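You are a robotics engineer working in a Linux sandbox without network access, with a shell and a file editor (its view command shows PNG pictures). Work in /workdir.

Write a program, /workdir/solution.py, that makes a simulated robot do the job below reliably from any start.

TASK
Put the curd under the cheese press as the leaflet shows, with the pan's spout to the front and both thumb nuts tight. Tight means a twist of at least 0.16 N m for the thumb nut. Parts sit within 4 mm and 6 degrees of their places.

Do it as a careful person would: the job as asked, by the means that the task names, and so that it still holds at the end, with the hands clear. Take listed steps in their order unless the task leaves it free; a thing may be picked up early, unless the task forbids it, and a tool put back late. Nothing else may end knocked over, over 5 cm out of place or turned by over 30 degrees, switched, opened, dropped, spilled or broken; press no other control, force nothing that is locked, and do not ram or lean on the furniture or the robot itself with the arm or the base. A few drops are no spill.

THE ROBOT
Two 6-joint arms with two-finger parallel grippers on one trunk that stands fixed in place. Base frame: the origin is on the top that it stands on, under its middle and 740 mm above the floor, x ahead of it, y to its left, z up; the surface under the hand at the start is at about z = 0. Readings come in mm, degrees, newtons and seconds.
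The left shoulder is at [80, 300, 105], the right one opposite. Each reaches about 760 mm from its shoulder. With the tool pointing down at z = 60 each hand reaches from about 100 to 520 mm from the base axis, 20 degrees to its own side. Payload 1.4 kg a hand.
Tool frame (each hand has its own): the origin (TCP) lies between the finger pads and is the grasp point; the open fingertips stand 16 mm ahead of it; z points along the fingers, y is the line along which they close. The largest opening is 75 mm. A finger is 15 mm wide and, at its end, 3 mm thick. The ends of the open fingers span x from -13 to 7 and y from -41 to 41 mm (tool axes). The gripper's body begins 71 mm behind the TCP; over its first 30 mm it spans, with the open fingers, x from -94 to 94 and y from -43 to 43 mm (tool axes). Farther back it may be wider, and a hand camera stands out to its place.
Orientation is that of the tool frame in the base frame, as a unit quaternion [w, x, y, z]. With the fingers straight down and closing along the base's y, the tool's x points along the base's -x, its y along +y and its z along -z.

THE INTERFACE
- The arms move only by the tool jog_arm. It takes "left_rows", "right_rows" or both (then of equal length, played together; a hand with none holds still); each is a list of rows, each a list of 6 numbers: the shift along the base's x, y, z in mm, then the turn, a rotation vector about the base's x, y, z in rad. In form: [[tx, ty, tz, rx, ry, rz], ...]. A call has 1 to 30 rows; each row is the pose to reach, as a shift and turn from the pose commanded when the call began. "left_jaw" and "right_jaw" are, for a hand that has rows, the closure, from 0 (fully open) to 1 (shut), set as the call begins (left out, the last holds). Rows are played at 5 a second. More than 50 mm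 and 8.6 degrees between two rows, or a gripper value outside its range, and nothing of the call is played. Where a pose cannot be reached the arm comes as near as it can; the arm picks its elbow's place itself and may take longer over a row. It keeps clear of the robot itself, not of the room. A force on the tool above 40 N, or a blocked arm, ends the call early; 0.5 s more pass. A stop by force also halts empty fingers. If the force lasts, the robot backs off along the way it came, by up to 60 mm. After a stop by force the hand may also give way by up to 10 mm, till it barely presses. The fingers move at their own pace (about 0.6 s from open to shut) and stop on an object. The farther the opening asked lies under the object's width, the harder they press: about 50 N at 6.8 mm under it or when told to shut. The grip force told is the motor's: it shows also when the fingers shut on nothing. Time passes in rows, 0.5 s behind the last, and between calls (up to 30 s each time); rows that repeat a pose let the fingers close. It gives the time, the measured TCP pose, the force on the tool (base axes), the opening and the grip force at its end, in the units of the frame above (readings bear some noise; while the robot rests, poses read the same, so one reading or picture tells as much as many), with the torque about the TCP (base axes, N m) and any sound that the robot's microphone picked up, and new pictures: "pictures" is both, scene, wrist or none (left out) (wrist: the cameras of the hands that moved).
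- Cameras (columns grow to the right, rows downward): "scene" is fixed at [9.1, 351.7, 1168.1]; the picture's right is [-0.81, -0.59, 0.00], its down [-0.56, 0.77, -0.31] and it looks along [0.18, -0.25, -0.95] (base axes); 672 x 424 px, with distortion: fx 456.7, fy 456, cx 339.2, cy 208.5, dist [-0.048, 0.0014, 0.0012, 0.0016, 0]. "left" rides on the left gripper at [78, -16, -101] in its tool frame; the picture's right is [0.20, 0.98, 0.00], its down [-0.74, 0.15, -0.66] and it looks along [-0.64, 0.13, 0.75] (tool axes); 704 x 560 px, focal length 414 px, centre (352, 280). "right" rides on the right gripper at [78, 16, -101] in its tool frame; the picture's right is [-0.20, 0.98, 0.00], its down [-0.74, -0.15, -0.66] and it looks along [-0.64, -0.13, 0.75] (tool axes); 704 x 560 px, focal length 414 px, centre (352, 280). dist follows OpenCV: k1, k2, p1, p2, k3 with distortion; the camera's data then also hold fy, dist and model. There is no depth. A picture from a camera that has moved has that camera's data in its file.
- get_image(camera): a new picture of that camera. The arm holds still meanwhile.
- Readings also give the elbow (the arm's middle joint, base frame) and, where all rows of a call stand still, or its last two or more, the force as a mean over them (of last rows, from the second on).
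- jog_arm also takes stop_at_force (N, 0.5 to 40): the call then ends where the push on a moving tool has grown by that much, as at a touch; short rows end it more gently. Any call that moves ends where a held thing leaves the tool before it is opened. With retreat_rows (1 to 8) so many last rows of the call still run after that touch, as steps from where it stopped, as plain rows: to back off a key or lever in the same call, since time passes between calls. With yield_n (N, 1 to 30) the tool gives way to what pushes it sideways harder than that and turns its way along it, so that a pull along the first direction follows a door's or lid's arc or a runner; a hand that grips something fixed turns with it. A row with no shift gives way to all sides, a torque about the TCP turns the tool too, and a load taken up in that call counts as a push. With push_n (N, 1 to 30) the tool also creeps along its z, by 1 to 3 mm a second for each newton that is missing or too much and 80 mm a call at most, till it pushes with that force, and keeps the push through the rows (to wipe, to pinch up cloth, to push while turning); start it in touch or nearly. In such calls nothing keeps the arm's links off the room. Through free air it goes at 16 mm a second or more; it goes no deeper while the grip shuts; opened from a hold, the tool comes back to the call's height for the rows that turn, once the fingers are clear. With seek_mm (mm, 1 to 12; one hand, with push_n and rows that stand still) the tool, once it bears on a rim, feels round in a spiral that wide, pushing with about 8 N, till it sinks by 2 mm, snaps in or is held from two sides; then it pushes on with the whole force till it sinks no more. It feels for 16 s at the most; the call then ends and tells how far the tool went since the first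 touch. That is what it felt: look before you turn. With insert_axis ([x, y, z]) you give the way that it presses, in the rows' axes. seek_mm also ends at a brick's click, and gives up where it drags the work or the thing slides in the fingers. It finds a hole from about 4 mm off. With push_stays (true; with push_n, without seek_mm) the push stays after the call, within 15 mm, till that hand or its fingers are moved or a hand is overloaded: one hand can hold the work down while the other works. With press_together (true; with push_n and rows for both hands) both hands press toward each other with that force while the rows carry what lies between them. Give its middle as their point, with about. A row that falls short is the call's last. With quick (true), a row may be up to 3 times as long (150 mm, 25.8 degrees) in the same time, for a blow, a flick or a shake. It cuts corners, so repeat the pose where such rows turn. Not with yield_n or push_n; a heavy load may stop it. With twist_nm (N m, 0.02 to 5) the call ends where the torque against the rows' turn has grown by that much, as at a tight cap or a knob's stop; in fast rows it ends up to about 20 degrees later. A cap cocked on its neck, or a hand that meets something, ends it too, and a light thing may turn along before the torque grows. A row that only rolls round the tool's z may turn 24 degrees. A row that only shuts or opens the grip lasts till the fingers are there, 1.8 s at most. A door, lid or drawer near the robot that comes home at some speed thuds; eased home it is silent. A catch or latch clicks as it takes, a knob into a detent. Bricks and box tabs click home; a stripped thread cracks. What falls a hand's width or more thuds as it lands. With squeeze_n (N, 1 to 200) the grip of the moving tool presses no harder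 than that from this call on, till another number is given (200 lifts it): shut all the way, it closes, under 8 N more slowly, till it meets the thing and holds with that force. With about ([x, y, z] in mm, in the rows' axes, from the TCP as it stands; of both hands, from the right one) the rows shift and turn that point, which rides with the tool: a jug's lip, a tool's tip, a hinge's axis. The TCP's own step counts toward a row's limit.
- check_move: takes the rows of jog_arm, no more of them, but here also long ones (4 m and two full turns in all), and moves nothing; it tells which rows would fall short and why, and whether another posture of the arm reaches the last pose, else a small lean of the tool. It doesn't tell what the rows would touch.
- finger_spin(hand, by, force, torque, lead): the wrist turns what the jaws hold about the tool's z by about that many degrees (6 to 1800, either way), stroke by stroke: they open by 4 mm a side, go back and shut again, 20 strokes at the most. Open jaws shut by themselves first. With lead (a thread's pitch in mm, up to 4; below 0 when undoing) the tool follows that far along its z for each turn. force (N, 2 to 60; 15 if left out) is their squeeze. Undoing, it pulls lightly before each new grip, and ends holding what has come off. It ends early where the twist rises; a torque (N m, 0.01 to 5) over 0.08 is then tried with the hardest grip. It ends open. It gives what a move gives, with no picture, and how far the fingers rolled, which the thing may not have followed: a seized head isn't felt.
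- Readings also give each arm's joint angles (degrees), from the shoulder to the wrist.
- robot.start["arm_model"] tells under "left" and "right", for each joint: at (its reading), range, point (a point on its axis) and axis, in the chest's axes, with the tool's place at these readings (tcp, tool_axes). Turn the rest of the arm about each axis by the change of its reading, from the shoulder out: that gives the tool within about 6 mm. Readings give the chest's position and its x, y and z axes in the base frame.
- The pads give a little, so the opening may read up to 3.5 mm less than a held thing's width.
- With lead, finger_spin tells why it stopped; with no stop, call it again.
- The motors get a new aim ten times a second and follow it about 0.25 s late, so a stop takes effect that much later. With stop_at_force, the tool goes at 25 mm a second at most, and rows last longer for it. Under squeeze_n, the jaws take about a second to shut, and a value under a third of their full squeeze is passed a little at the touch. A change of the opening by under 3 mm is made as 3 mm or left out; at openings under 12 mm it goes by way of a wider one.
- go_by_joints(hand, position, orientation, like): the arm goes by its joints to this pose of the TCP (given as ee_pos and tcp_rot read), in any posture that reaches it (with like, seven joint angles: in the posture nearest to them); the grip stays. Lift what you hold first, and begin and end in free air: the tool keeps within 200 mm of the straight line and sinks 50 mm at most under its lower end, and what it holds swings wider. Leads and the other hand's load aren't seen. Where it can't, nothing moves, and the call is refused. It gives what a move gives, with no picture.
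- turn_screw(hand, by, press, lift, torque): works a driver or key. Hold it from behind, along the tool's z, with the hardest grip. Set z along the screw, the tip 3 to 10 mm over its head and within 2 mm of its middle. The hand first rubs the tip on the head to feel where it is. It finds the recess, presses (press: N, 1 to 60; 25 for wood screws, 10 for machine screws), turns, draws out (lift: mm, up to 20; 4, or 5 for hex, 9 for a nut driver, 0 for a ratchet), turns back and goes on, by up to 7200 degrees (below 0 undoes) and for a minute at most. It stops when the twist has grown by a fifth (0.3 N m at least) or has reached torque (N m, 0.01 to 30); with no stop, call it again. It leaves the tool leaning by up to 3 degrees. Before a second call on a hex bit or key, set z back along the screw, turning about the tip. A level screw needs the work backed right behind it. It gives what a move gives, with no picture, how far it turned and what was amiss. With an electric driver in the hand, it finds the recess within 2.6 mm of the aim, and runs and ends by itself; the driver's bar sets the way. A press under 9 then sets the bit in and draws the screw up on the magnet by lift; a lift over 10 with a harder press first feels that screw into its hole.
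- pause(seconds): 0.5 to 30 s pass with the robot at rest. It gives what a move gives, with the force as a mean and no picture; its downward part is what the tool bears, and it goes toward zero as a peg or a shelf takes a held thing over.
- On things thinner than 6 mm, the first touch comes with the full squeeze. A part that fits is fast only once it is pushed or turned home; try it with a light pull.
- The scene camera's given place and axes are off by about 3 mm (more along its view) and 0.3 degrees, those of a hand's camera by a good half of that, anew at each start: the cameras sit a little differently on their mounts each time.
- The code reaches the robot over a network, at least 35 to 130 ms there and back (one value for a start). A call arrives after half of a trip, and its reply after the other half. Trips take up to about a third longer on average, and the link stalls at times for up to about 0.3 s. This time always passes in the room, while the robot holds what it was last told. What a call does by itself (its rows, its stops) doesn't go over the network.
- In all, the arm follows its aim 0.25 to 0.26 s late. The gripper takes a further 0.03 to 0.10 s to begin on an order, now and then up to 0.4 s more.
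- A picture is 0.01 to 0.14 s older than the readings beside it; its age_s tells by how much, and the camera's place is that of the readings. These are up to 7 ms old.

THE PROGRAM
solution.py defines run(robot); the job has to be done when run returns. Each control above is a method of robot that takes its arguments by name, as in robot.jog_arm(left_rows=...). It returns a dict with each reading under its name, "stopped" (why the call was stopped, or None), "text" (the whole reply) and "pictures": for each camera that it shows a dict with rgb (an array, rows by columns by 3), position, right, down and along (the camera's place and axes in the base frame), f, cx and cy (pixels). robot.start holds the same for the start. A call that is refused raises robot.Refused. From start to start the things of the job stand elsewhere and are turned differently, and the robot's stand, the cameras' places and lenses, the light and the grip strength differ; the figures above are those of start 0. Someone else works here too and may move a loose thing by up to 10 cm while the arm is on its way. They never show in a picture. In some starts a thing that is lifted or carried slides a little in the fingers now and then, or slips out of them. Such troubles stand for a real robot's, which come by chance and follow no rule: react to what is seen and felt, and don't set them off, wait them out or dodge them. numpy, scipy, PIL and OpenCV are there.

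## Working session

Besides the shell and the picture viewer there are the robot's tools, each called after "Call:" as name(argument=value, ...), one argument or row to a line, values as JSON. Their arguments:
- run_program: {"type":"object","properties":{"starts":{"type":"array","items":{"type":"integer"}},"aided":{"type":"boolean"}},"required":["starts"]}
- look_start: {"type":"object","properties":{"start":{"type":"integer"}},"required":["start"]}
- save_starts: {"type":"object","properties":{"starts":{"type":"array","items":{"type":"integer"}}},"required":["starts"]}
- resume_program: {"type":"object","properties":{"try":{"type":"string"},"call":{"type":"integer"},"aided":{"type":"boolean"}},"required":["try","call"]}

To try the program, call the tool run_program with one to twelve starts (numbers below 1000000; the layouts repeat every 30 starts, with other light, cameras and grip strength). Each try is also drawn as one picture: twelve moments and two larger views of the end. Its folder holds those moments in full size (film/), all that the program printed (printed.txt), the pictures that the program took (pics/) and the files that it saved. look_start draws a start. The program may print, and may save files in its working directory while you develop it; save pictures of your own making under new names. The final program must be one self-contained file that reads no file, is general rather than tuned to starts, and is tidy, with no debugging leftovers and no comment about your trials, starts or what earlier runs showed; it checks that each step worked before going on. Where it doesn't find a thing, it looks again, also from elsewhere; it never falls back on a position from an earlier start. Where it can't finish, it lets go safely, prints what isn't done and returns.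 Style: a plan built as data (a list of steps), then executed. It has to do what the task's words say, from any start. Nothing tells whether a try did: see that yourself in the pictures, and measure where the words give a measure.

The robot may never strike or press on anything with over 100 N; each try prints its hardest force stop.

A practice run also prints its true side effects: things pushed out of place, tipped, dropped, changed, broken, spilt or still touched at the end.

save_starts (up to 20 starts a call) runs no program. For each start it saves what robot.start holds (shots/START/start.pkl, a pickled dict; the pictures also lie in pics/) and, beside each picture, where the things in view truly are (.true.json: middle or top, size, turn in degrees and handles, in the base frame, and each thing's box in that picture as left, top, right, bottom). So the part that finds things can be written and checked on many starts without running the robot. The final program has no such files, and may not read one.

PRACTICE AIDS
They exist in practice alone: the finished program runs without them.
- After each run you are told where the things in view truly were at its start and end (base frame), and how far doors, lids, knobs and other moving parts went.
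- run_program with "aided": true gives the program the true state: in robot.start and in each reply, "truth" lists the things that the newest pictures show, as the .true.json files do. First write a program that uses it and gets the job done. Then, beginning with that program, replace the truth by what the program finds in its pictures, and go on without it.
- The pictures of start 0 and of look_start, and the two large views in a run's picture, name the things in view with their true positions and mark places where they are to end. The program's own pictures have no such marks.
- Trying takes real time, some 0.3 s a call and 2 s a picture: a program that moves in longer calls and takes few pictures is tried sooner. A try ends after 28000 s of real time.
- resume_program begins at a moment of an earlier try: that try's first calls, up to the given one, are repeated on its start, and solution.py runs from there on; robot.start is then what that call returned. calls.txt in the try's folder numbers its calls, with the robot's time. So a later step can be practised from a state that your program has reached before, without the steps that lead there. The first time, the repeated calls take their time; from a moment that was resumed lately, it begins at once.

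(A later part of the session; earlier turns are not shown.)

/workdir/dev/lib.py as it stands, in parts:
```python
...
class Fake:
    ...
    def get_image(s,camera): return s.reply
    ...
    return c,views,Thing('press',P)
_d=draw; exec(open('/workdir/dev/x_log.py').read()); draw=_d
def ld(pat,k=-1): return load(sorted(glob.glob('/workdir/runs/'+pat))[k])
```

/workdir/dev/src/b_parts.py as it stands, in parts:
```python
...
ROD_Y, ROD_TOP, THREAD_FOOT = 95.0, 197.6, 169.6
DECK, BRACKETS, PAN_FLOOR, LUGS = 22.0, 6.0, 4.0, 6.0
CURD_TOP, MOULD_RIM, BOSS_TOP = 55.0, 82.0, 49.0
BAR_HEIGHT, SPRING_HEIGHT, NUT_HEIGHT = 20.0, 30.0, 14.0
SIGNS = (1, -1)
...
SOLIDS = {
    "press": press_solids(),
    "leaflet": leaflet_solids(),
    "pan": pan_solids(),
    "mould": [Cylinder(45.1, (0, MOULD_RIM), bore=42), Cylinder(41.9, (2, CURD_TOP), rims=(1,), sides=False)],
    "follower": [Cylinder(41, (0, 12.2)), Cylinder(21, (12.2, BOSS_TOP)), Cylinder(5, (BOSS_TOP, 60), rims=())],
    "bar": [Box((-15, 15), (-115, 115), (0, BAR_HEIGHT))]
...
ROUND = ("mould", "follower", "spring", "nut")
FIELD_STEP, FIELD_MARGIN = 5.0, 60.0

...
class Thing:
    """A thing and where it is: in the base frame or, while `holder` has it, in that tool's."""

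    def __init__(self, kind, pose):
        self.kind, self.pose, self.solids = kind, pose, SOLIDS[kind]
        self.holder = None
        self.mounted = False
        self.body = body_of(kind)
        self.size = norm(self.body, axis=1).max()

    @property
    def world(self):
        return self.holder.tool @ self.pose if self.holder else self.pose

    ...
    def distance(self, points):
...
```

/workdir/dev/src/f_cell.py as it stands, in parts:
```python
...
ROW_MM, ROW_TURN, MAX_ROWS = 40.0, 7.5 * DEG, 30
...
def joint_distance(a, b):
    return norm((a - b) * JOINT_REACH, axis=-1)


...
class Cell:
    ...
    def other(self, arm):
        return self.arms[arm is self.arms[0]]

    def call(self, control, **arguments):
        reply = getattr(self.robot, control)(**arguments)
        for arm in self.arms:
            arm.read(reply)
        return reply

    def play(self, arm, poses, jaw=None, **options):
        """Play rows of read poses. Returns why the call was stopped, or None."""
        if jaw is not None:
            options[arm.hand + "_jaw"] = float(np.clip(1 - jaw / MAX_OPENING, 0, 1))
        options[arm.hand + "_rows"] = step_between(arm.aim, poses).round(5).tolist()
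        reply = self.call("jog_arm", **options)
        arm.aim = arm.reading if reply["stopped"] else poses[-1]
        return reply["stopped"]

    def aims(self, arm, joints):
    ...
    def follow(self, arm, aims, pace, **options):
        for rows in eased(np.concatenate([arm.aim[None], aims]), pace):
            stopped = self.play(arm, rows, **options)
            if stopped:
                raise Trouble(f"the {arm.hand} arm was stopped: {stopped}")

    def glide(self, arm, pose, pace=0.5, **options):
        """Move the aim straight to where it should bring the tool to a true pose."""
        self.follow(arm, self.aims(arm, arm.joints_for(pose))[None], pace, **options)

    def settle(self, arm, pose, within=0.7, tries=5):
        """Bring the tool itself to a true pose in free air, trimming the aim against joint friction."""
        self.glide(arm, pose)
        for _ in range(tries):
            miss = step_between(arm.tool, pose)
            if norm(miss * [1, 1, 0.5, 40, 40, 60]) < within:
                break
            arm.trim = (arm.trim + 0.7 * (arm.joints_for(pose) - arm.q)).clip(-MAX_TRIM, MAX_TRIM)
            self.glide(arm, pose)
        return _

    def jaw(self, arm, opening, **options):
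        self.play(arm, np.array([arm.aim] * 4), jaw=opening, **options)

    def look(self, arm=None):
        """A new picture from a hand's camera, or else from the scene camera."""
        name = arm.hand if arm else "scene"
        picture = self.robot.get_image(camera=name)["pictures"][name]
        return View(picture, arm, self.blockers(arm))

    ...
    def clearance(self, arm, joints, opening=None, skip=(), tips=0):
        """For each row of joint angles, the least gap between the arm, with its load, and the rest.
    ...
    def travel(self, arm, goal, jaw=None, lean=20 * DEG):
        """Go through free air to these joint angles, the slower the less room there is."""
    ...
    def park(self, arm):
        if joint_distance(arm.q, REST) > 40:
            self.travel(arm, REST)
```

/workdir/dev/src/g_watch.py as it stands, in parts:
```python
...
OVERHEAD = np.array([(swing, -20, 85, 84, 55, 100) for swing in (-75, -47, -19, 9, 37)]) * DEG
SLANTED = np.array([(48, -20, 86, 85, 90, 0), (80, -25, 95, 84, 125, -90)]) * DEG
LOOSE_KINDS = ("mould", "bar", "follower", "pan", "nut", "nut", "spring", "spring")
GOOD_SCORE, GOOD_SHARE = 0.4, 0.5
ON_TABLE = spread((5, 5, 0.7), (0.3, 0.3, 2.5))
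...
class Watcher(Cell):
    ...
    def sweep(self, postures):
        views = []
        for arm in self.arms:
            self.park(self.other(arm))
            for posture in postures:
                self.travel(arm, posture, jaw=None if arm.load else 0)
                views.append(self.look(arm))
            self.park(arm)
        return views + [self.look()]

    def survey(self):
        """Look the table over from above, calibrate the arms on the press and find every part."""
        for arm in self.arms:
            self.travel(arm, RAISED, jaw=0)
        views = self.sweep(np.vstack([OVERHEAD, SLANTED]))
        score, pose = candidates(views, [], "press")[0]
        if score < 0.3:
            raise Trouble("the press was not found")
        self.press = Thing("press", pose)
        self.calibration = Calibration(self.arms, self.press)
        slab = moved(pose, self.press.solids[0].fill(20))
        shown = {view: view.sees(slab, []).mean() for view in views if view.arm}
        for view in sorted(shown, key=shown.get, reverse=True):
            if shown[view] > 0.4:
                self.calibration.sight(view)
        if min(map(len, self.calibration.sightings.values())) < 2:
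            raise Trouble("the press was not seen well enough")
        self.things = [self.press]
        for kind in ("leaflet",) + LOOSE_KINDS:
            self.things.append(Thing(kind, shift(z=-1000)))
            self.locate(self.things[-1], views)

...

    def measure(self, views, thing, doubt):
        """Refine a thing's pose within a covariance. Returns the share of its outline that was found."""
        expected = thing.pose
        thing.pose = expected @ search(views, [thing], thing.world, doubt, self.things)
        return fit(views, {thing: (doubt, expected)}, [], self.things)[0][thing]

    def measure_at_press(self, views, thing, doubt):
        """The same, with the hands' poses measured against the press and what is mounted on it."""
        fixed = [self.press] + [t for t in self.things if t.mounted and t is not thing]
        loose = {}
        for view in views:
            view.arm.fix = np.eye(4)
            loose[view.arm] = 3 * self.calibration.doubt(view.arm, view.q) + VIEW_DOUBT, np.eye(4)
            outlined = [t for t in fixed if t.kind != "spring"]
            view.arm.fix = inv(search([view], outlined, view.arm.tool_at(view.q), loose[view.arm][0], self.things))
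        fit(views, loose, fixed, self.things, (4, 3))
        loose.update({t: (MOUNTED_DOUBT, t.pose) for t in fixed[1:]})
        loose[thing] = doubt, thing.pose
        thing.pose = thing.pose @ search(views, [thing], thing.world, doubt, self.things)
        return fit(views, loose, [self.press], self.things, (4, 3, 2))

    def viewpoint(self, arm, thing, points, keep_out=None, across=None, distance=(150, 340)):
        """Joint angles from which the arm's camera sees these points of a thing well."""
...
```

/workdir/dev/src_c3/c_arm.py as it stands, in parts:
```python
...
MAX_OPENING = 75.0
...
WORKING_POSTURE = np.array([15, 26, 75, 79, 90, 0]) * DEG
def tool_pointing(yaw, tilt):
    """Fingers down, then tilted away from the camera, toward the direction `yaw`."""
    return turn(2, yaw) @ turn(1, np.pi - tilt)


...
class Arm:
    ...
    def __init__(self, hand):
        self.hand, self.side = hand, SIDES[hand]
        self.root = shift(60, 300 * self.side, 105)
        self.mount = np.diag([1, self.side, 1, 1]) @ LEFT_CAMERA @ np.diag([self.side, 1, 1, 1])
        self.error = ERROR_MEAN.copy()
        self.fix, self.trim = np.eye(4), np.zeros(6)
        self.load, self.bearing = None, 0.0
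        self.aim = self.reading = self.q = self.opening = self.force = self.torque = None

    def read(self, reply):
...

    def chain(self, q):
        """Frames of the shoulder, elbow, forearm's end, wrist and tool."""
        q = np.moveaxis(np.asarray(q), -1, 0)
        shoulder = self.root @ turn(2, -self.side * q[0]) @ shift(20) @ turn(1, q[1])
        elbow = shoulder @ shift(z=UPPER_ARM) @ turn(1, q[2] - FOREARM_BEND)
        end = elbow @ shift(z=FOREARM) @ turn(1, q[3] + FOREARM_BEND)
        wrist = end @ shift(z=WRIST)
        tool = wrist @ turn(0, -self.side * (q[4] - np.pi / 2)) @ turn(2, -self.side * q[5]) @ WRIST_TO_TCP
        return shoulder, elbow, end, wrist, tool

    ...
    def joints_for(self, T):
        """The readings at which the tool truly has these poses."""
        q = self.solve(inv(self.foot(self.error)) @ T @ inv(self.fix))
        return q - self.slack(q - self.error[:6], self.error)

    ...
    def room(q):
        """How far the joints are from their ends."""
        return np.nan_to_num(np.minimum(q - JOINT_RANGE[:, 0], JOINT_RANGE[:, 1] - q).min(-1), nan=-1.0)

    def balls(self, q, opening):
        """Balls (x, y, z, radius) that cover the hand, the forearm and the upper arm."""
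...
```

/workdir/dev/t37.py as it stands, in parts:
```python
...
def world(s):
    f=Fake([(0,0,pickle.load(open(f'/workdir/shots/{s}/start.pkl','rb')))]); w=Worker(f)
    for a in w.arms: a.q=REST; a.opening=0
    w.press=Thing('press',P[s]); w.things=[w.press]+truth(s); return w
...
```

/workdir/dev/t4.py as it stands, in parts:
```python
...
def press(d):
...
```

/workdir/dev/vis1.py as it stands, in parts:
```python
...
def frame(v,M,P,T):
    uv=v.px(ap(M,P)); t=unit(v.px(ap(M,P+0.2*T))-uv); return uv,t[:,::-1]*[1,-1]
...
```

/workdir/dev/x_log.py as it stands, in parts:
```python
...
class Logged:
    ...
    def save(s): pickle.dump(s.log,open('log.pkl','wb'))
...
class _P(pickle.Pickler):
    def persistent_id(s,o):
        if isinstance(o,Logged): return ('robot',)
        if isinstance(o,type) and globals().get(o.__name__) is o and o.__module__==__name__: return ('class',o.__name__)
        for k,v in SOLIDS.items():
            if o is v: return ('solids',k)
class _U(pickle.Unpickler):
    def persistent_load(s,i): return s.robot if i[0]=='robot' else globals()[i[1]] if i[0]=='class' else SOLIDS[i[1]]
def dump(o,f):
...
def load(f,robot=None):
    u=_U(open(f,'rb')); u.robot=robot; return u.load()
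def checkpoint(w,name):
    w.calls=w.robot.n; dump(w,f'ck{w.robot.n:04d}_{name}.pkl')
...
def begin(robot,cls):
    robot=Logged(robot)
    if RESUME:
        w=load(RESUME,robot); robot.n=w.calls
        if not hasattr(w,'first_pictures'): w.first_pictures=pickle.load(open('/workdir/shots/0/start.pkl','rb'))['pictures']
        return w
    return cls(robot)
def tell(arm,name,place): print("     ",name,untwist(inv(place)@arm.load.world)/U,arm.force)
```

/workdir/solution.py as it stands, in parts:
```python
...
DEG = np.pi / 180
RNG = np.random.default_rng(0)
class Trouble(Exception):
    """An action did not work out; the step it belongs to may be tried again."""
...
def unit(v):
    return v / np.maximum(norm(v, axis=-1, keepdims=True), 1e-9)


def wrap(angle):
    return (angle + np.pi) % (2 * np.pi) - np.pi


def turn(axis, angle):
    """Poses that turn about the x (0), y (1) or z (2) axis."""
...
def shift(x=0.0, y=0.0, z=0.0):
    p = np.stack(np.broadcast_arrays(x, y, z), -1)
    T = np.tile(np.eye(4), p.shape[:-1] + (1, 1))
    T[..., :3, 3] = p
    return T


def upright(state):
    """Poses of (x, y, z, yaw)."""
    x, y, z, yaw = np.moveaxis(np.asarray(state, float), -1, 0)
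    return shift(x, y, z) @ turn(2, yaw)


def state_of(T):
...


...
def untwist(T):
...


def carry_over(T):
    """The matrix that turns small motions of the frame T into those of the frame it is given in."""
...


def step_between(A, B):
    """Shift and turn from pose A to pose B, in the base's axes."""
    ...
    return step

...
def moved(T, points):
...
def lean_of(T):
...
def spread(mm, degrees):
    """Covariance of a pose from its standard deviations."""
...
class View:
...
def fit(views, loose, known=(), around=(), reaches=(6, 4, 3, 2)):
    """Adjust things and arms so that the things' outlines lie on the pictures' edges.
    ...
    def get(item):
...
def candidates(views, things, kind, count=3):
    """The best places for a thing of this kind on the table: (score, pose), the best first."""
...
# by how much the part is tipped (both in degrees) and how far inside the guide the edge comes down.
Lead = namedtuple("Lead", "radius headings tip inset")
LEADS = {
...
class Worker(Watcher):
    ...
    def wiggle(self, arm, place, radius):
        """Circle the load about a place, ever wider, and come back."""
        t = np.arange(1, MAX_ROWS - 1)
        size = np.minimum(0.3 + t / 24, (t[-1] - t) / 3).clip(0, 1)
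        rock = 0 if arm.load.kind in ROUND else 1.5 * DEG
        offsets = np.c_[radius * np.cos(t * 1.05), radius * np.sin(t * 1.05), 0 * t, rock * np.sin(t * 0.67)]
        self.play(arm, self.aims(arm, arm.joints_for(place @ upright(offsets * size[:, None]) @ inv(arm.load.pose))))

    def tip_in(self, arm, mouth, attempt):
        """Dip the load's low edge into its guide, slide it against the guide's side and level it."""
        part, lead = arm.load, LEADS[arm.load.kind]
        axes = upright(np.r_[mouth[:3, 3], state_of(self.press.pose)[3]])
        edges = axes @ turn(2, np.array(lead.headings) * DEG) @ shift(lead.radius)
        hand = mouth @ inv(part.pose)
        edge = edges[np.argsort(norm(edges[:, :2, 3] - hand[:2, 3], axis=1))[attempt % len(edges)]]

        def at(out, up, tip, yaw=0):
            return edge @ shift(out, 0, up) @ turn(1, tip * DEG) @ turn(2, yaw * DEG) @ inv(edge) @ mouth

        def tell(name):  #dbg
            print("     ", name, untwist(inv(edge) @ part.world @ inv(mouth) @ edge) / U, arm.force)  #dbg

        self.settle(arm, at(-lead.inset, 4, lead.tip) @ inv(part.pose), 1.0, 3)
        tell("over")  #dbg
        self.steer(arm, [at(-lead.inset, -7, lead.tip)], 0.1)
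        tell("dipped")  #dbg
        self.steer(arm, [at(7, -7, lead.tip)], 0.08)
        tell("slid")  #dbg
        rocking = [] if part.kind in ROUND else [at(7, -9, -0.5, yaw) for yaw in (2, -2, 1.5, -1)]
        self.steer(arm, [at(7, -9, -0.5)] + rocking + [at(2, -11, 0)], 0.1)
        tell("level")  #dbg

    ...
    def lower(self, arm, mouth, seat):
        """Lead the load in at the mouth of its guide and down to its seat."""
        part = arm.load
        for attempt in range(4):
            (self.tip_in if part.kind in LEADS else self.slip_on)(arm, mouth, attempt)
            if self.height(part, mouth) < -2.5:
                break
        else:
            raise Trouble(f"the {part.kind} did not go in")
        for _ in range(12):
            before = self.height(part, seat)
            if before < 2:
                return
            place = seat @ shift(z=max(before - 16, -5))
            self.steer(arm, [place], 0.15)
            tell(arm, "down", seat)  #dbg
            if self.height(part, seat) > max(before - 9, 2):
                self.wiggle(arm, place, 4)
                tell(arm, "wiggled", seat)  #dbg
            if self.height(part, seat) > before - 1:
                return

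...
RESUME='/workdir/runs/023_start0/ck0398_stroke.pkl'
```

```bash
cd /workdir/dev; cat > src/h_work.py <<'E'
# ---------------------------------------------------------------- picking up and setting down

Grip = namedtuple("Grip", "width opening squeeze weight share places")
# `share` is how much of the outline a picture has to confirm. Places are (x, y, z, yaw in degrees)
# in the part's frame; the fingers close across the yaw.
GRIPS = {
    "pan": Grip(3, 14, 200, 2.7, 0.5,
                [(x, s * 62.5, 14, yaw) for s in SIGNS for x in (-22, 0, 22) for yaw in (0, 180)]
                + [(x, y, 14, yaw) for x, y in ((56.5, -22), (56.5, 0), (56.5, 22), (-56.5, -36), (-56.5, 36))
                   for yaw in (90, -90)]),
    "mould": Grip(3, 22, 200, 4.8, 0.6, [(0, s * 43.5, MOULD_RIM - 9, 0) for s in SIGNS]),
    "follower": Grip(42, 62, 200, 1.2, 0.6, [(0, 0, BOSS_TOP - 10, 0)]),
    "bar": Grip(30, 50, 200, 1.0, 0.65, [(0, -s * y, 11, s * 90) for s in SIGNS for y in (0, 18, 36, 50)]),
    "spring": Grip(18, 40, 15, 0.1, 0.4, [(0, 0, 19, 0)]),
    "nut": Grip(30, 46, 200, 0.4, 0.55, [(0, 0, 10, 0)]),
}
TILTS = np.arange(0, 42, 5) * DEG
PAD = shift(z=-10)
FAR_LOOK, NEAR_LOOK, LIFT, HOVER, BACK_OFF = 100, 35, 35, 22, 45
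CLOSE_BY, IN_HAND = spread((1.5, 1.5, 0.7), (0.3, 0.3, 1)), spread(1.5, 1.5)
SLIPPED = spread((5, 1, 5), (2, 10, 2))
Choice = namedtuple("Choice", "merit ease arm part grasp")


def symmetries(kind):
    count = 24 if kind in ROUND else 2 if kind == "bar" else 1
    return turn(2, np.arange(count) * 2 * np.pi / count)


def grasps(kind):
    """Tool poses in the part's frame."""
    places = upright(np.array(GRIPS[kind].places) * [1, 1, 1, DEG])
    return (places[:, None] @ tool_pointing(0, TILTS) @ PAD).reshape(-1, 4, 4)


class Carrier(Watcher):
    """Picks parts up, carries them and sets them down."""

    def ease(self, arm, part, poses):
        """For each list of tool poses, how comfortably the arm takes them all: 0 is barely, 1 is well."""
        poses = np.stack(poses, -3)
        joints = arm.joints_for(poses)
        ease = ((arm.room(joints).min(-1) / DEG - 2) / 12).clip(None, 1)
        fine = ease > 0
        if fine.any():
            gaps = self.clearance(arm, joints[fine].reshape(-1, 6), GRIPS[part.kind].opening, [part], tips=12)
            ease[fine] = np.minimum(ease[fine], (gaps.reshape(fine.sum(), -1).min(1) - 8) / 14)
        return ease

    def pick_ease(self, arm, part, tools):
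        return self.ease(arm, part, [tools @ shift(z=-back) for back in (0, NEAR_LOOK, FAR_LOOK)]
                         + [shift(z=LIFT) @ tools])

    def place_ease(self, arm, part, tools, seat, entry):
        poses = [shift(z=up) @ tools for up in (0, entry / 2, entry + HOVER)] + [tools @ shift(z=-BACK_OFF)]
        if part.kind == "nut" and entry:
            poses += [seat @ shift(z=entry + 5) @ turn(2, s * 38 * DEG) @ inv(seat) @ tools for s in SIGNS]
        return self.ease(arm, part, poses)

    def choose(self, parts, seat, entry):
        """The best arm, part and grasp for taking one of these parts to a seat."""
        choices = []
        for arm in self.arms:
            for part in parts:
                held = grasps(part.kind)
                turned = symmetries(part.kind) @ held[:, None]
                options = turned if part.kind in ROUND else held[:, None]
                picking = self.pick_ease(arm, part, part.pose @ options)
                placing = np.full((len(held), 1), -5.0)
                usable = picking.max(1) > -0.5
                placing[usable, 0] = self.place_ease(arm, part, seat @ turned[usable], seat, entry).max(1)
                ease, joints = np.minimum(picking, placing), arm.joints_for(part.pose @ options)
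                comfort = (0.2 * (picking + placing) - 0.8 * held[:, None, 2, 2]
                           - 0.08 * np.nan_to_num(abs(joints[..., 5]) + 2 * abs(joints[..., 4] - np.pi / 2)))
                merit = np.where(ease > 0, ease.clip(None, 0.7) + comfort, ease - 9)
                best = np.unravel_index(merit.argmax(), merit.shape)
                choices.append(Choice(merit[best], ease[best], arm, part, options[best]))
        return max(choices, key=lambda choice: choice.merit)

    def free_spots(self, part):
        """Poses on the table with room around them, the nearest to the part first."""
        spots = upright(RNG.uniform((170, -480, 0, -np.pi), (480, 480, 0, np.pi), (300, 4)))
        gaps = np.min([t.distance(moved(spots, part.body)).min(1) for t in self.things if t is not part], axis=0)
        spots = spots[gaps > min(45, np.quantile(gaps, 0.85))]
        return spots[np.argsort(norm(spots[:, :2, 3] - part.world[:2, 3], axis=1))]

    def fetch(self, kind, seat, entry):
        """Take up a part of this kind in a grasp that suits the seat, moving it first if there is none."""
        parts = self.loose(kind)
        choice = self.choose(parts, seat, entry)
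        if choice.ease < 0.12:
            self.relay(parts, seat, entry, choice.ease)
            choice = self.choose(parts, seat, entry)
        if choice.ease < -0.3:
            raise Trouble(f"there is no way to grip the {kind}")
        self.pick(choice)
        return choice.arm

    def relay(self, parts, seat, entry, direct):
        """Move one of the parts to a spot from which it is easier to take to the seat."""
        best, first, through = direct + 0.1, None, None
        for part in parts:
            for spot in self.free_spots(part)[:60:2]:
                pose, part.pose = part.pose, spot
                onward = self.choose([part], seat, entry).ease if best < 0.25 else best
                part.pose = pose
                if onward > best:
                    choice = self.choose([part], spot, 0)
                    if min(choice.ease, onward) > best:
                        best, first, through = min(choice.ease, onward), choice, spot
        if first:
            print("   relay", round(direct, 2), round(best, 2), state_of(through))  #dbg
            self.pick(first)
            self.set_down(first.arm, [through])
            self.park(first.arm)

    def confirm(self, arm, part, doubt, within):
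        """Measure a part with the hand's camera; it has to be about where it was thought to be."""
        expected = part.pose
        views = [self.look(arm)]
        share = self.measure(views, part, doubt)
        debug(self, views, "confirm")  #dbg
        print("   look", round(share, 2), untwist(inv(expected) @ part.pose) / U)  #dbg
        if share < GRIPS[part.kind].share or norm((part.pose - expected)[:3, 3]) > within:
            part.pose = expected
            raise Trouble(f"the {part.kind} is not where it was")

    def pick(self, choice):
        """Come closer look by look, grip and lift."""
        _, _, arm, part, grasp = choice
        print("   pick", part.kind, arm.hand, round(choice.ease, 2), "tilt", round(np.arccos(-grasp[2, 2]) / DEG), grasp[:3, 3], state_of(part.pose))  #dbg
        grip = GRIPS[part.kind]
        self.travel(arm, arm.joints_for(part.pose @ grasp @ shift(z=-FAR_LOOK)), jaw=grip.opening)
        self.confirm(arm, part, ON_TABLE, 14)
        arm.way_out = arm.tool
        self.glide(arm, part.pose @ grasp @ shift(z=-NEAR_LOOK))
        self.confirm(arm, part, CLOSE_BY, 6)
        self.settle(arm, part.pose @ grasp, 1.2, 2)
        self.confirm(arm, part, CLOSE_BY, 6)
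        before = arm.tool  #dbg
        self.jaw(arm, 0, squeeze_n=grip.squeeze)
        print("   grip", arm.opening, step_between(before, part.pose @ grasp) / U, arm.force)  #dbg
        if not max(1.2, grip.width - 4.5) < arm.opening < grip.width + 2.5:
            raise Trouble(f"the grip missed the {part.kind}")
        arm.take(part, grip.weight)
        gripped = arm.tool
        self.glide(arm, shift(z=LIFT) @ gripped, 0.3)
        try:
            self.check_hold(arm)
        except Trouble:
            self.glide(arm, gripped, 0.2)
            self.release(arm)
            raise
        arm.way_out = None

    def check_hold(self, arm):
        """Measure how the load lies in the fingers."""
        try:
            self.confirm(arm, arm.load, IN_HAND, 6)
        except Trouble:
            across = carry_over(inv(arm.load.pose))
            self.confirm(arm, arm.load, across @ SLIPPED @ across.T, 60)

    def best_turn(self, arm, seat, entry):
        """Of the seat's like poses, the one that the arm takes its load to best, and how easily."""
        seats = seat @ symmetries(arm.load.kind)
        tools = seats @ inv(arm.load.pose)
        ease = self.place_ease(arm, arm.load, tools, seat, entry)
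        best = (ease - np.nan_to_num(joint_distance(arm.joints_for(tools), WORKING_POSTURE)) / 4000).argmax()
        return seats[best], ease[best]

    def steer(self, arm, places, pace):
        """Move the aim so that the load, if nothing held it, would pass these places."""
        self.follow(arm, self.aims(arm, arm.joints_for(np.array(places) @ inv(arm.load.pose))), pace)

    def set_down(self, arm, spots):
        """Stand the load on the table, at the first of these spots that the arm reaches well."""
        spot, ease = max((self.best_turn(arm, spot, 0) for spot in spots), key=lambda pair: min(pair[1], 0.2))
        if ease < -0.3:
            raise Trouble(f"there is no room to set the {arm.load.kind} down")
        part = arm.load
        self.travel(arm, arm.joints_for(spot @ shift(z=HOVER + 8) @ inv(part.pose)))
        self.check_hold(arm)
        self.settle(arm, spot @ shift(z=8) @ inv(part.pose), 2, 2)
        self.steer(arm, [spot @ shift(z=-5)], 0.15)
        self.release(arm)
        part.pose = upright(state_of(part.pose) * [1, 1, 0, 1])

    def release(self, arm):
        """Let the load's weight off the arm, open the fingers and draw them back."""
        arm.bearing = -1.0
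        self.glide(arm, arm.tool)
        self.let_go(arm, GRIPS[arm.drop().kind].opening)

    def let_go(self, arm, opening):
        arm.way_out = arm.tool @ shift(z=-BACK_OFF)
        self.jaw(arm, opening, squeeze_n=200)
        self.glide(arm, arm.way_out)
        arm.way_out = None

    def free_hands(self):
        """From whatever state: back out, stand any load on the table and go to rest."""
        for arm in sorted(self.arms, key=lambda arm: bool(arm.load or arm.way_out is not None)):
            if arm.way_out is not None:
                if not arm.load:
                    self.jaw(arm, arm.spread_to, squeeze_n=200)
                self.glide(arm, arm.way_out, 0.25)
                arm.way_out = None
            if arm.load:
                self.set_down(arm, self.free_spots(arm.load)[:25])
            self.park(arm)


E
cat > src/i_build.py <<'E'
# ---------------------------------------------------------------- putting the press together

# Where a part belongs on the press, how far above that its guide begins, and how far it may drop.
Place = namedtuple("Place", "kind y z entry drop", defaults=[0.0])
# Parts that go into a close guide go in edge first: how far out that edge is, where it may lie,
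# by how much the part is tipped (both in degrees) and how far inside the guide the edge comes down.
Lead = namedtuple("Lead", "radius headings tip inset")
LEADS = {
    "pan": Lead(86, (48, 132, 228, 312), 4, 4.5),
    "mould": Lead(45, range(0, 360, 60), 4, 3),
    "follower": Lead(41, range(0, 360, 60), 6, 2.5),
}
GUIDES = {"mould": "pan", "follower": "mould"}
PLACED, SEAT_MM, SEAT_LEAN = spread(1.5, 1.2), 3.0, 2.2 * DEG
PITCH, STROKE_STEP, NUT_OPENING = 1.25, 7 * DEG, 42
STOP_TWIST, AIM_TWIST, LEAST_TWIST = 0.3, 0.36, 0.27


def height(part, place):
    """About how far the high side of a part's foot is above a place."""
    relative = inv(place) @ part.world
    return relative[2, 3] + 0.5 * lean_of(relative) * part.size


class Builder(Carrier):
    """Puts the parts in their places and tightens the nuts."""

    def seat_of(self, place):
        return self.press.pose @ shift(0, place.y, place.z)

    def watch(self, helper, arm, part, poses, tools):
        """Bring the helping hand's camera to look at a part across the other camera's line of sight."""
        course = arm.joints_for(np.array(tools))
        keep_out = np.concatenate(arm.balls(course[arm.room(course) > 0], GRIPS[part.kind].opening), 1).reshape(-1, 4)
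        sight = unit(poses[:3, 3] - (tools[0] @ arm.mount)[:3, 3])
        posture = self.viewpoint(helper, part, moved(poses, part.body), keep_out, sight)
        if posture is None:
            return [arm]
        self.travel(helper, posture, jaw=0)
        return [arm, helper]

    def present(self, arm, seat, mouth):
        """Carry the load to the mouth of its guide. Returns the arms whose cameras see it there."""
        part = arm.load
        above = mouth @ shift(z=HOVER) @ inv(part.pose)
        self.travel(arm, arm.joints_for(above))
        self.check_hold(arm)
        arm.way_out = mouth @ shift(z=HOVER) @ inv(part.pose)
        swings = turn(2, np.array([-50, -25, 0, 25, 50]) * DEG * (part.kind == "nut"))
        tools = [arm.way_out, *(seat @ swings @ inv(part.pose)), seat @ inv(part.pose) @ shift(z=-BACK_OFF)]
        return self.watch(self.other(arm), arm, part, mouth @ shift(z=4), tools)

    def align(self, eyes, place):
        """Hold the load at a place in free air and measure it against the press."""
        arm, part = eyes[0], eyes[0].load
        for _ in range(3):
            self.settle(arm, place @ inv(part.pose), 1.5, 3)
            was = part.world
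            views = [self.look(eye) for eye in eyes]
            shares = self.measure_at_press(views, part, IN_HAND)
            print("   align", {t.kind[:3]: round(float(s), 2) for t, s in shares.items()}, untwist(inv(was) @ part.world) / U, [untwist(v.arm.fix)[:3] for v in views])  #dbg
            debug(self, views, "align")  #dbg
            if shares[part] < 0.8 * GRIPS[part.kind].share:
                self.check_hold(arm)
            elif norm((part.world - was)[:2, 3]) < 0.8:
                break

    def wiggle(self, arm, place, radius):
        """Circle the load about a place, ever wider, and come back."""
        t = np.arange(1, MAX_ROWS - 1)
        size = np.minimum(0.3 + t / 24, (t[-1] - t) / 3).clip(0, 1)
        rock = 0 if arm.load.kind in ROUND else 1.5 * DEG
        offsets = np.c_[radius * np.cos(t * 1.05), radius * np.sin(t * 1.05), 0 * t, rock * np.sin(t * 0.67)]
        tools = place @ upright(offsets * size[:, None]) @ inv(arm.load.pose)
        self.play(arm, self.aims(arm, arm.joints_for(tools)))

    def tip_in(self, arm, mouth, attempt):
        """Dip the load's low edge into its guide, slide it against the guide's side and level it."""
        part, lead = arm.load, LEADS[arm.load.kind]
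        axes = upright(np.r_[mouth[:3, 3], state_of(self.press.pose)[3]])
        edges = axes @ turn(2, np.array(lead.headings) * DEG) @ shift(lead.radius)
        hand = mouth @ inv(part.pose)
        edge = edges[np.argsort(norm(edges[:, :2, 3] - hand[:2, 3], axis=1))[attempt % len(edges)]]

        def at(out, up, tip, yaw=0):
            return edge @ shift(out, 0, up) @ turn(1, tip * DEG) @ turn(2, yaw * DEG) @ inv(edge) @ mouth

        rocking = [] if part.kind in ROUND else [at(7, -9, -0.5, yaw) for yaw in (2, -2, 1.5, -1)]
        self.settle(arm, at(-lead.inset, 4, lead.tip) @ inv(part.pose), 1.0, 3)
        self.steer(arm, [at(-lead.inset, -7, lead.tip)], 0.1)
        tell(arm, "dipped", mouth)  #dbg
        self.steer(arm, [at(7, -7, lead.tip)], 0.08)
        tell(arm, "slid", mouth)  #dbg
        self.steer(arm, [at(7, -9, -0.5), *rocking, at(0, -10, 0)], 0.1)
        tell(arm, "level", mouth)  #dbg

    def slip_on(self, arm, mouth, attempt):
        """Set the load on the tip of its rod and circle till it drops."""
        self.settle(arm, mouth @ shift(z=3) @ inv(arm.load.pose), 0.7)
        tell(arm, "over", mouth)  #dbg
        self.steer(arm, [mouth @ shift(z=-8)], 0.1)
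        tell(arm, "down", mouth)  #dbg
        if height(arm.load, mouth) > -3.5:
            self.wiggle(arm, mouth @ shift(z=-8), 4 + attempt)
            tell(arm, "wiggled", mouth)  #dbg

    def enter(self, eyes, mouth):
        arm, part = eyes[0], eyes[0].load
        for attempt in range(4):
            self.align(eyes, mouth @ shift(z=8))
            checkpoint(self, "aligned")  #dbg
            (self.tip_in if part.kind in LEADS else self.slip_on)(arm, mouth, attempt)
            if height(part, mouth) < -3:
                return
        raise Trouble(f"the {part.kind} did not go in")

    def sink(self, arm, seat):
        """Lead the load down its guide, working it free where it sticks, and centre it on its seat."""
        part = arm.load
        for _ in range(12):
            before = height(part, seat)
            if before < 3.5:
                break
            place = seat @ shift(z=max(before - 16, -4))
            self.steer(arm, [place], 0.15)
            tell(arm, "down", seat)  #dbg
            if height(part, seat) > max(before - 9, 3.5):
                self.wiggle(arm, place, 4)
                tell(arm, "wiggled", seat)  #dbg
                if height(part, seat) > max(before - 1, 3.5):
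                    raise Trouble(f"the {part.kind} is stuck above its seat")
        if part.kind in LEADS:
            self.settle(arm, seat @ shift(z=1.5) @ inv(part.pose), 0.8, 2)
            self.steer(arm, [seat @ shift(z=-4)], 0.1)
            tell(arm, "centred", seat)  #dbg

    def sits(self, eyes, part, place, expected, doubt=PLACED):
        """Look whether a part is in its place; if so, it is taken as mounted."""
        part.pose = expected
        views = [self.look(eye) for eye in eyes]
        shares = self.measure_at_press(views, part, doubt)
        off = inv(self.seat_of(place)) @ part.pose
        debug(self, views, "end")  #dbg
        print("   sits", {t.kind[:3]: round(float(s), 2) for t, s in shares.items()}, untwist(off) / U)  #dbg
        rise = place.entry if part.kind == "nut" else 0
        lean = SEAT_LEAN * (3 if part.kind in ("spring", "nut") else 1)
        seen = shares[part] > GRIPS[part.kind].share
        if seen and norm(off[:2, 3]) < SEAT_MM and -SEAT_MM < off[2, 3] < SEAT_MM + rise and lean_of(off) < lean:
            part.place = place
        return seen

    def inspect(self, part, place, expected):
        """After a mishap, look for a part at its place from both sides. Returns whether it shows there."""
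        part.pose, eyes = expected, []
        for arm in self.arms:
            posture = self.viewpoint(arm, part, moved(expected, part.body))
            if posture is not None:
                self.travel(arm, posture, jaw=0)
                eyes.append(arm)
        seen = bool(eyes) and self.sits(eyes, part, place, expected, spread(4, 3))
        if not seen:
            part.pose = AWAY
        self.free_hands()
        return seen

    def mount(self, place):
        """Put a part in its place; a nut is only started on its thread."""
        for part in self.things:
            if part.kind == place.kind and not part.place and part.pose is AWAY:
                self.inspect(part, place, self.seat_of(place) @ shift(z=place.entry / 2 * (part.kind == "nut")))
            if part.place == place:
                return
        seat, entry = self.seat_of(place) @ shift(z=place.drop), place.entry - place.drop
        arm = self.fetch(place.kind, seat, entry)
        part, (seat, ease) = arm.load, self.best_turn(arm, seat, entry)
        if ease < -0.3:
            raise Trouble(f"the {part.kind} has shifted too far in the fingers")
        mouth = seat @ shift(z=entry)
        for guide in self.things:
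            if guide.kind == GUIDES.get(part.kind):
                mouth[:2, 3] = guide.pose[:2, 3]
        eyes = self.present(arm, seat, mouth)
        if part.kind == "nut":
            self.start_thread(eyes, mouth)
        else:
            self.enter(eyes, mouth)
            self.sink(arm, seat)
        self.release(arm)
        fallen = 0 if part.kind == "nut" else place.drop and part.pose[2, 3] - self.seat_of(place)[2, 3]
        self.sits(eyes, part, place, shift(z=-fallen) @ part.pose)
        if not part.place:
            self.free_hands()
            self.inspect(part, place, self.seat_of(place) @ turn(2, state_of(part.pose)[3]))
        if not part.place:
            raise Trouble(f"the {part.kind} does not sit in its place")
        self.free_hands()

    def swing(self, arm, nut, axis, grasp):
        """The longest run of turns about a rod's axis, counted down, at which the arm can hold its nut."""
        yaws = np.arange(np.pi, -np.pi, -3 * DEG)
        joints = arm.joints_for(axis @ turn(2, yaws) @ grasp)
        fine = arm.room(joints) > 3 * DEG
        if fine.any():
            fine[fine] = self.clearance(arm, joints[fine], NUT_OPENING, [nut], tips=30) > 12
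        start = np.argmin(fine)
        yaws, fine = np.unwrap(np.roll(yaws, -start)), np.roll(fine, -start)
        run = max((piece[1:] for piece in np.split(yaws, np.flatnonzero(~fine))), key=len)
        return np.linspace(run[0], run[-1], int((run[0] - run[-1]) / STROKE_STEP) + 2) if len(run) > 9 else []

    def start_thread(self, eyes, mouth):
        """Slip the nut onto its rod and turn it till a pull shows that the thread holds."""
        arm, nut = eyes[0], eyes[0].load
        yaws = self.swing(arm, nut, mouth @ shift(z=6), inv(nut.pose))
        if not len(yaws):
            raise Trouble("there is no room to turn the nut")
        self.steer(arm, mouth @ shift(z=12) @ turn(2, np.linspace(0, wrap(yaws[0]), 8)), 0.6)
        arm.way_out = mouth @ shift(z=10) @ turn(2, yaws[0]) @ inv(nut.pose)
        for attempt in range(3):
            self.enter(eyes, mouth @ turn(2, yaws[0]))
            self.steer(arm, mouth @ shift(z=-13 - 3 * attempt) @ turn(2, yaws), 0.6)
            tell(arm, "turned", mouth)  #dbg
            pressed = nut.world[2, 3]
            self.steer(arm, [mouth @ shift(z=3) @ turn(2, yaws[-1])], 0.2)
            tell(arm, "pulled", mouth)  #dbg
            if nut.world[2, 3] < pressed + 5:
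                self.steer(arm, [mouth @ shift(z=pressed - mouth[2, 3]) @ turn(2, yaws[-1])], 0.2)
                return
            self.steer(arm, mouth @ shift(z=8) @ turn(2, yaws[::-1]), 0.6)
        raise Trouble("the nut's thread did not catch")

    def tighten(self, place):
        """Screw a nut down, stroke by stroke, and twist it tight."""
        nut = next(part for part in self.things if part.place == place)
        axis = self.seat_of(place)
        axis[2, 3] = nut.pose[2, 3]
        ways = [(arm, grasp, self.swing(arm, nut, axis, grasp)) for arm in self.arms for grasp in grasps("nut")[4:]]
        arm, grasp, yaws = max(ways, key=lambda way: len(way[2]) - 12 * way[1][2, 2])
        print("   strokes", arm.hand, round(np.arccos(-grasp[2, 2]) / DEG), yaws[[0, -1]] / DEG)  #dbg
        if not len(yaws):
            raise Trouble("there is no room to turn the nut")
        middle = len(yaws) // 2
        way_in = axis @ turn(2, yaws[middle]) @ grasp @ shift(z=-BACK_OFF)
        self.travel(arm, arm.joints_for(way_in), jaw=NUT_OPENING)
        self.sits([arm], nut, place, nut.pose, spread((0.5, 0.5, 1.5), 0.5))
        axis[2, 3], arm.way_out = nut.pose[2, 3], way_in
        self.settle(arm, axis @ turn(2, yaws[middle]) @ grasp, 1.2, 2)
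        arm.trim, back = np.zeros(6), middle
        for _ in range(int(2 * np.pi * (place.entry + 4) / PITCH / (yaws[0] - yaws[-1]))):
            aims = self.aims(arm, arm.joints_for(axis @ turn(2, yaws) @ grasp))
            self.play(arm, aims[[back, *range(back, -1, -1), 0]], jaw=NUT_OPENING)
            stopped = self.play(arm, aims[[0, 0, *range(len(aims))]], jaw=0, twist_nm=STOP_TWIST)
            back = norm(step_between(arm.aim, aims)[:, 3:], axis=1).argmin()
            print("      stroke", back, arm.opening, arm.force, arm.torque, stopped)  #dbg
            if abs(arm.opening - GRIPS["nut"].width) > 4:
                raise Trouble("the fingers have lost the nut")
            axis = axis @ shift(z=PITCH * (yaws[back] - yaws[0]) / (2 * np.pi))
            if stopped:
                self.play(arm, aims[[back, *range(back, -1, -1), 0]], jaw=NUT_OPENING)
                twist_nm, back = self.twist_home(arm, axis, grasp, yaws), 6
                if twist_nm > LEAST_TWIST:
                    break
        else:
            raise Trouble("the nut does not come tight")
        self.let_go(arm, NUT_OPENING)
        self.sits([arm], nut, place, axis, spread((0.5, 0.5, 1.5), 0.5))
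        if nut.pose[2, 3] > self.seat_of(place)[2, 3] + SEAT_MM:
            raise Trouble("the nut is stuck above its spring")
        self.free_hands()

    def twist_home(self, arm, axis, grasp, yaws):
        """Turn the nut in small steps till it bears the twist aimed at. Returns the most that it bore."""
        self.jaw(arm, 0)
        twists = []
        for yaw in np.linspace(yaws[0], yaws[6], 15)[1:]:
            self.play(arm, self.aims(arm, arm.joints_for(axis @ turn(2, np.full(3, yaw)) @ grasp)))
            twists.append(arm.torque[2])
            if twists[-1] > AIM_TWIST:
                break
        print("      twists", np.array(twists))  #dbg
        return max(twists)


# ---------------------------------------------------------------- the plan

BAR_FOOT = DECK + PAN_FLOOR + CURD_TOP + BOSS_TOP
BAR_TOP = BAR_FOOT + BAR_HEIGHT
NUT_FOOT = BAR_TOP + SPRING_HEIGHT
PAN = Place("pan", 0, DECK, BRACKETS)
MOULD = Place("mould", 0, DECK + PAN_FLOOR, LUGS)
FOLLOWER = Place("follower", 0, MOULD.z + CURD_TOP, MOULD_RIM - CURD_TOP)
BAR = Place("bar", 0, BAR_FOOT, ROD_TOP - BAR_FOOT)
LEFT_SPRING, RIGHT_SPRING = (Place("spring", s * ROD_Y, BAR_TOP, ROD_TOP - BAR_TOP, 24) for s in SIGNS)
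LEFT_NUT, RIGHT_NUT = (Place("nut", s * ROD_Y, NUT_FOOT, ROD_TOP - NUT_FOOT, 9) for s in SIGNS)

Step = namedtuple("Step", "text action arguments")
PLAN = [
    Step("find the press and its parts", Builder.survey, ()),
    Step("set the pan on the base, its spout to the front", Builder.mount, (PAN,)),
    Step("stand the mould with the curd in the pan", Builder.mount, (MOULD,)),
    Step("lay the follower on the curd", Builder.mount, (FOLLOWER,)),
    Step("slide the cross bar down the rods", Builder.mount, (BAR,)),
    Step("put the right spring on", Builder.mount, (RIGHT_SPRING,)),
    Step("put the left spring on", Builder.mount, (LEFT_SPRING,)),
    Step("start the right thumb nut", Builder.mount, (RIGHT_NUT,)),
    Step("start the left thumb nut", Builder.mount, (LEFT_NUT,)),
    Step("tighten the right thumb nut", Builder.tighten, (RIGHT_NUT,)),
    Step("tighten the left thumb nut", Builder.tighten, (LEFT_NUT,)),
    Step("make sure that the right thumb nut is still tight", Builder.tighten, (RIGHT_NUT,)),
]
ATTEMPTS = 6


def carry_out(builder, step):
    """Do one step; after a mishap, free the hands, look around and try again. Returns whether it was done."""
    for attempt in range(ATTEMPTS):
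        try:
            if attempt:
                builder.free_hands()
                builder.rescan()
            checkpoint(builder, f"step{PLAN.index(step)}")  #dbg
            print("STEP", step.text, attempt, round(builder.robot.log[-1][2]["time"]), round(time.process_time()))  #dbg
            step.action(builder, *step.arguments)
            return True
        except Trouble as trouble:
            print(f"Trouble while trying to {step.text}: {trouble}.")
    return False


def run(robot):
    builder = Builder(robot)
    for number, step in enumerate(PLAN):
        if not carry_out(builder, step):
            builder.stand_down()
            print("Not done: " + "; ".join(left.text for left in PLAN[number:]) + ".")
            return
    print("The curd is under the press and both thumb nuts are tight.")
E
python - <<'E'
import re
def sub(f,a,b):
    s=open('src/'+f).read(); assert a in s,(f,a); open('src/'+f,'w').write(s.replace(a,b))
sub('b_parts.py','''        self.holder = None
        self.mounted = False
''','''        self.holder = self.place = None
''')
sub('b_parts.py','''or, while `holder` has it, in that tool's."""''','''or, while `holder` has it, in that tool's.

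    Once it is mounted on the press, `place` tells where.
    """''')
sub('b_parts.py','FIELD_STEP, FIELD_MARGIN','AWAY = shift(z=-1000)\nFIELD_STEP, FIELD_MARGIN')
sub('c_arm.py','''        self.load, self.bearing = None, 0.0
''','''        self.load, self.bearing, self.held_at = None, 0.0, 0.0
        self.way_out, self.spread_to = None, MAX_OPENING
''')
sub('c_arm.py','''    def chain(self, q):''','''    def take(self, thing, weight):
        thing.holder, thing.pose = self, inv(self.tool) @ thing.pose
        self.load, self.bearing, self.held_at = thing, weight, self.opening

    def drop(self):
        thing, self.load = self.load, None
        thing.pose, thing.holder = thing.world, None
        return thing

    def chain(self, q):''')
sub('f_cell.py','''        reply = getattr(self.robot, control)(**arguments)
        for arm''','''        try:
            reply = getattr(self.robot, control)(**arguments)
        except self.robot.Refused as refusal:
            raise Trouble(f"a move was refused: {refusal}") from refusal
        for arm''')
sub('f_cell.py','''0, 1))
        options[arm.hand + "_rows"]''','''0, 1))
            arm.spread_to = jaw or arm.spread_to
        options[arm.hand + "_rows"]''')
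sub('f_cell.py','''        return reply["stopped"]
''','''        if arm.load and arm.opening < arm.held_at / 2:
            lost = arm.drop()
            print("   LOST", state_of(lost.pose), reply["text"].split("\\n")[0], self.robot.n)  #dbg
            lost.pose = AWAY
            raise Trouble(f"the {lost.kind} has slipped out of the fingers")
        return reply["stopped"]
''')
sub('f_cell.py','''            self.glide(arm, pose)
        return _
''','''            self.glide(arm, pose)
''')
sub('f_cell.py','self.robot.get_image(camera=name)','self.robot.get_image(camera=name)')
s=open('src/g_watch.py').read()
a=s.index('        self.things = [self.press]'); b=s.index('    def measure(self')
s=s[:a]+'''        self.things = [self.press] + [Thing(kind, AWAY) for kind in ("leaflet",) + LOOSE_KINDS]
        self.locate(self.things[1:], views)

    def rescan(self, postures=OVERHEAD):
        """Find anew whatever is not mounted."""
        if self.things:
            self.locate([t for t in self.things[2:] if not t.place and t.world[2, 3] < 10], self.sweep(postures))

    def locate(self, things, views):
        """Find these things on the table; those that do not show are AWAY."""
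        for thing in things:
            thing.pose = AWAY
        for thing in things:
            for score, pose in candidates(views, [t for t in self.things if t.pose is not AWAY], thing.kind):
                thing.pose = pose
                share = fit([v for v in views if v.arm], {thing: (ON_TABLE, pose)}, [], self.things)[0][thing]
                print("   found", thing.kind, round(float(score), 2), round(share, 2), state_of(thing.pose))  #dbg
                if score > GOOD_SCORE:
                    break
                thing.pose = AWAY

    def loose(self, kind):
        """The parts of a kind that wait to be mounted."""
        for postures in (None, np.vstack([SLANTED, OVERHEAD + ELSEWHERE])):
            if postures is not None:
                self.rescan(postures)
            parts = [t for t in self.things if t.kind == kind and not t.place and t.pose is not AWAY]
            if parts:
                return parts
        raise Trouble(f"the {kind} was not found")

'''+s[b:]
s=s.replace('LOOSE_KINDS = ','ELSEWHERE = np.array([14, 25, -15, -10, 0, 0]) * DEG\nLOOSE_KINDS = ').replace('GOOD_SCORE, GOOD_SHARE = 0.4, 0.5','GOOD_SCORE = 0.4')
s=s.replace('t.mounted and t is not thing','t.place and t is not thing').replace('self.things, (4, 3, 2))\n','self.things, (4, 3, 2))[0]\n')
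open('src/g_watch.py','w').write(s)
sub('h_work.py','''            self.park(arm)


''','''            self.park(arm)

    def stand_down(self):
        """Free the hands as well as may be."""
        for _ in range(3):
            try:
                return self.free_hands()
            except Trouble as trouble:
                print(f"Trouble while freeing the hands: {trouble}.")


''')
s=open('x_log.py').read()
s=s.replace("        for k,v in SOLIDS.items():","        if o is AWAY: return ('away',)\n        for k,v in SOLIDS.items():").replace("return s.robot if i[0]=='robot' else","return s.robot if i[0]=='robot' else AWAY if i[0]=='away' else")
s=s.replace("        if not hasattr(w,'first_pictures'): w.first_pictures=pickle.load(open('/workdir/shots/0/start.pkl','rb'))['pictures']\n","")
open('x_log.py','w').write(s)
E
cat > x_run.py <<'E'

def run(robot):
    w=begin(robot,Builder); first=int(RESUME.split('step')[-1][:-4]) if RESUME else 0
    try:
        for step in PLAN[first:]:
            if not carry_out(w,step):
                w.stand_down(); print('NOT DONE',step.text); return
        print('ALL DONE',round(w.robot.log[-1][2]['time']),w.robot.n,round(time.process_time()))
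    finally:
        w.robot.save(); print(' '*900)
E
python build.py x_log.py x_run.py; python -m pyflakes ../solution.py 2>&1 | head; sed -i 's/w=Worker(f)/w=Builder(f)/' t37.py
cat > t40.py <<'E'
from t37 import *
def debug(*a): pass
for s in map(int,sys.argv[1:]):
    w=world(s); out=[]; t0=time.time()
    def pick(c): w.c=c; out.append('%s %s %5.2f %2d'%(c.part.kind[:3],c.arm.hand[0],c.ease,round(np.arccos(-c.grasp[2,2])/DEG)))
    def set_down(arm,spots): w.c.part.pose=spots[0]; out.append('RELAY')
    w.pick=pick; w.set_down=set_down; w.park=lambda a:None
    for step in PLAN[1:9]:
        p=step.arguments[0]
        if not [t for t in w.things if t.kind==p.kind and not t.place]: continue
        try: w.fetch(p.kind,w.seat_of(p)@shift(z=p.drop),p.entry-p.drop)
        except Trouble as t: out.append(str(t)); w.c=Choice(0,0,0,w.loose(p.kind)[0],0)
        w.c.part.pose=w.seat_of(p); w.c.part.place=p
    print(s,' | '.join(out),round(time.time()-t0),flush=True)
E
python t40.py 0 4 5 6 10 11 12 13 15 16 19 22 23 24 29
```

```text
python3.13: No module named pyflakes
0 pan l  0.79  5 | mou r  0.98 25 | fol r  0.95 20 | bar l  0.48 30 | spr l  0.95 35 | spr l  1.00 30 | nut l  0.38 40 | nut l  0.41 30 1
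4 pan l  0.30  0 | mou l  1.00 25 | fol r  0.93 20 | bar l  0.17 25 | spr r  1.00 30 | spr l  0.71 30 | nut l  0.41 30 | nut l  0.41 30 1
   relay -4.94 0.36 [320.61 373.91   0.    -0.89]
5 pan r  0.77 15 | mou r  0.96 15 | fol r  0.96 15 | bar l  0.66  0 | RELAY | bar l  0.36 35 | spr r  0.67 30 | spr r  0.53 40 | nut r  0.39 35 | nut l  0.39 35 1
   relay -0.13 0.46 [347.65 263.01   0.     2.27]
6 pan l  0.79  5 | mou r  0.93 15 | fol l  0.94 30 | bar r  0.46 35 | RELAY | bar l  0.48 30 | spr r  0.95 30 | spr r  1.00 35 | nut l  0.38 40 | nut r  0.28 40 1
   relay -0.07 0.09 [ 195.29 -320.51    0.     -2.99]
10 pan l  0.64  5 | mou r  1.00 15 | fol r  0.96 15 | bar r  0.20 35 | spr r  0.92 30 | spr r  0.09  0 | RELAY | spr r  0.23 25 | nut r  0.41 30 | nut l  0.39 35 4
   relay 0.07 0.62 [252.85 207.37   0.     1.44]
11 pan l  0.87  0 | RELAY | pan l  0.62  5 | mou r  1.00 20 | fol r  0.95 20 | bar l  0.48 30 | spr r  1.00 30 | spr r  1.00 35 | nut r  0.39 35 | nut l  0.41 30 1
   relay -0.07 0.44 [ 214.64 -393.16    0.      0.95]
12 pan l  0.64  5 | mou r  0.98 25 | fol r  0.95 20 | bar l  0.48 30 | spr r  1.00 30 | spr r  0.44  5 | RELAY | spr r  0.88 35 | nut l  0.38 40 | nut l  0.41 30 1
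   relay -0.13 0.18 [ 187.66 -413.07    0.     -1.17]
13 pan l  0.80 10 | mou r  0.92 20 | fol r  0.96 15 | bar l  0.48 30 | spr r  1.00 35 | spr r  0.18  0 | RELAY | spr r  0.73 30 | nut r  0.38 40 | nut l  0.43 25 4
   relay -0.08 0.36 [351.32 125.31   0.     2.06]
15 pan r  0.78 10 | mou l  1.00 25 | fol r  0.96 15 | bar r  0.36 15 | RELAY | bar l  0.36 35 | spr r  0.92 30 | spr r  0.52 25 | nut r  0.41 30 | nut l  0.39 35 1
   relay 0.07 0.48 [218.64 219.28   0.     1.04]
16 pan l  0.86  0 | RELAY | pan l  0.48  5 | mou r  1.00 20 | fol r  0.95 20 | bar l  0.48 30 | spr l  0.95 35 | spr r  0.70 35 | nut l  0.35 40 | nut l  0.41 30 1
19 pan r  0.65 15 | mou r  0.83 25 | fol r  0.96 15 | bar l  0.36 35 | spr r  0.92 30 | spr l  0.98 30 | nut r  0.41 30 | nut l  0.39 35 1
22 pan l  0.58  5 | mou l  1.00 15 | fol r  0.95 20 | bar r  0.48 30 | spr r  1.00 30 | spr l  1.00 30 | nut l  0.38 40 1
   relay 0.07 0.79 [268.46 227.41   0.     1.01]
23 pan l  0.80  0 | RELAY | pan l  0.79  5 | mou l  1.00 15 | fol r  0.73 15 | bar l  0.48 30 | spr r  1.00 30 | spr r  1.00 35 | nut l  0.38 40 | nut l  0.41 30 1
   relay -4.94 1.0 [ 301.52 -273.26    0.      1.79]
24 pan l  0.84  5 | mou l  1.00 20 | fol r  0.94 25 | bar l  0.36 35 | spr r  1.00 30 | spr r  1.00 10 | RELAY | spr l  1.00 40 | nut l  0.39 35 | nut l  0.42 25 2
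   relay 0.0 0.48 [406.16 257.47   0.     2.21]
29 pan l  0.79  5 | mou l  1.00 30 | fol r  0.95 20 | bar l  0.50  0 | RELAY | bar l  0.48 30 | spr r  1.00 30 | spr r  1.00 35 | nut l  0.38 40 | nut l  0.41 30 1
```

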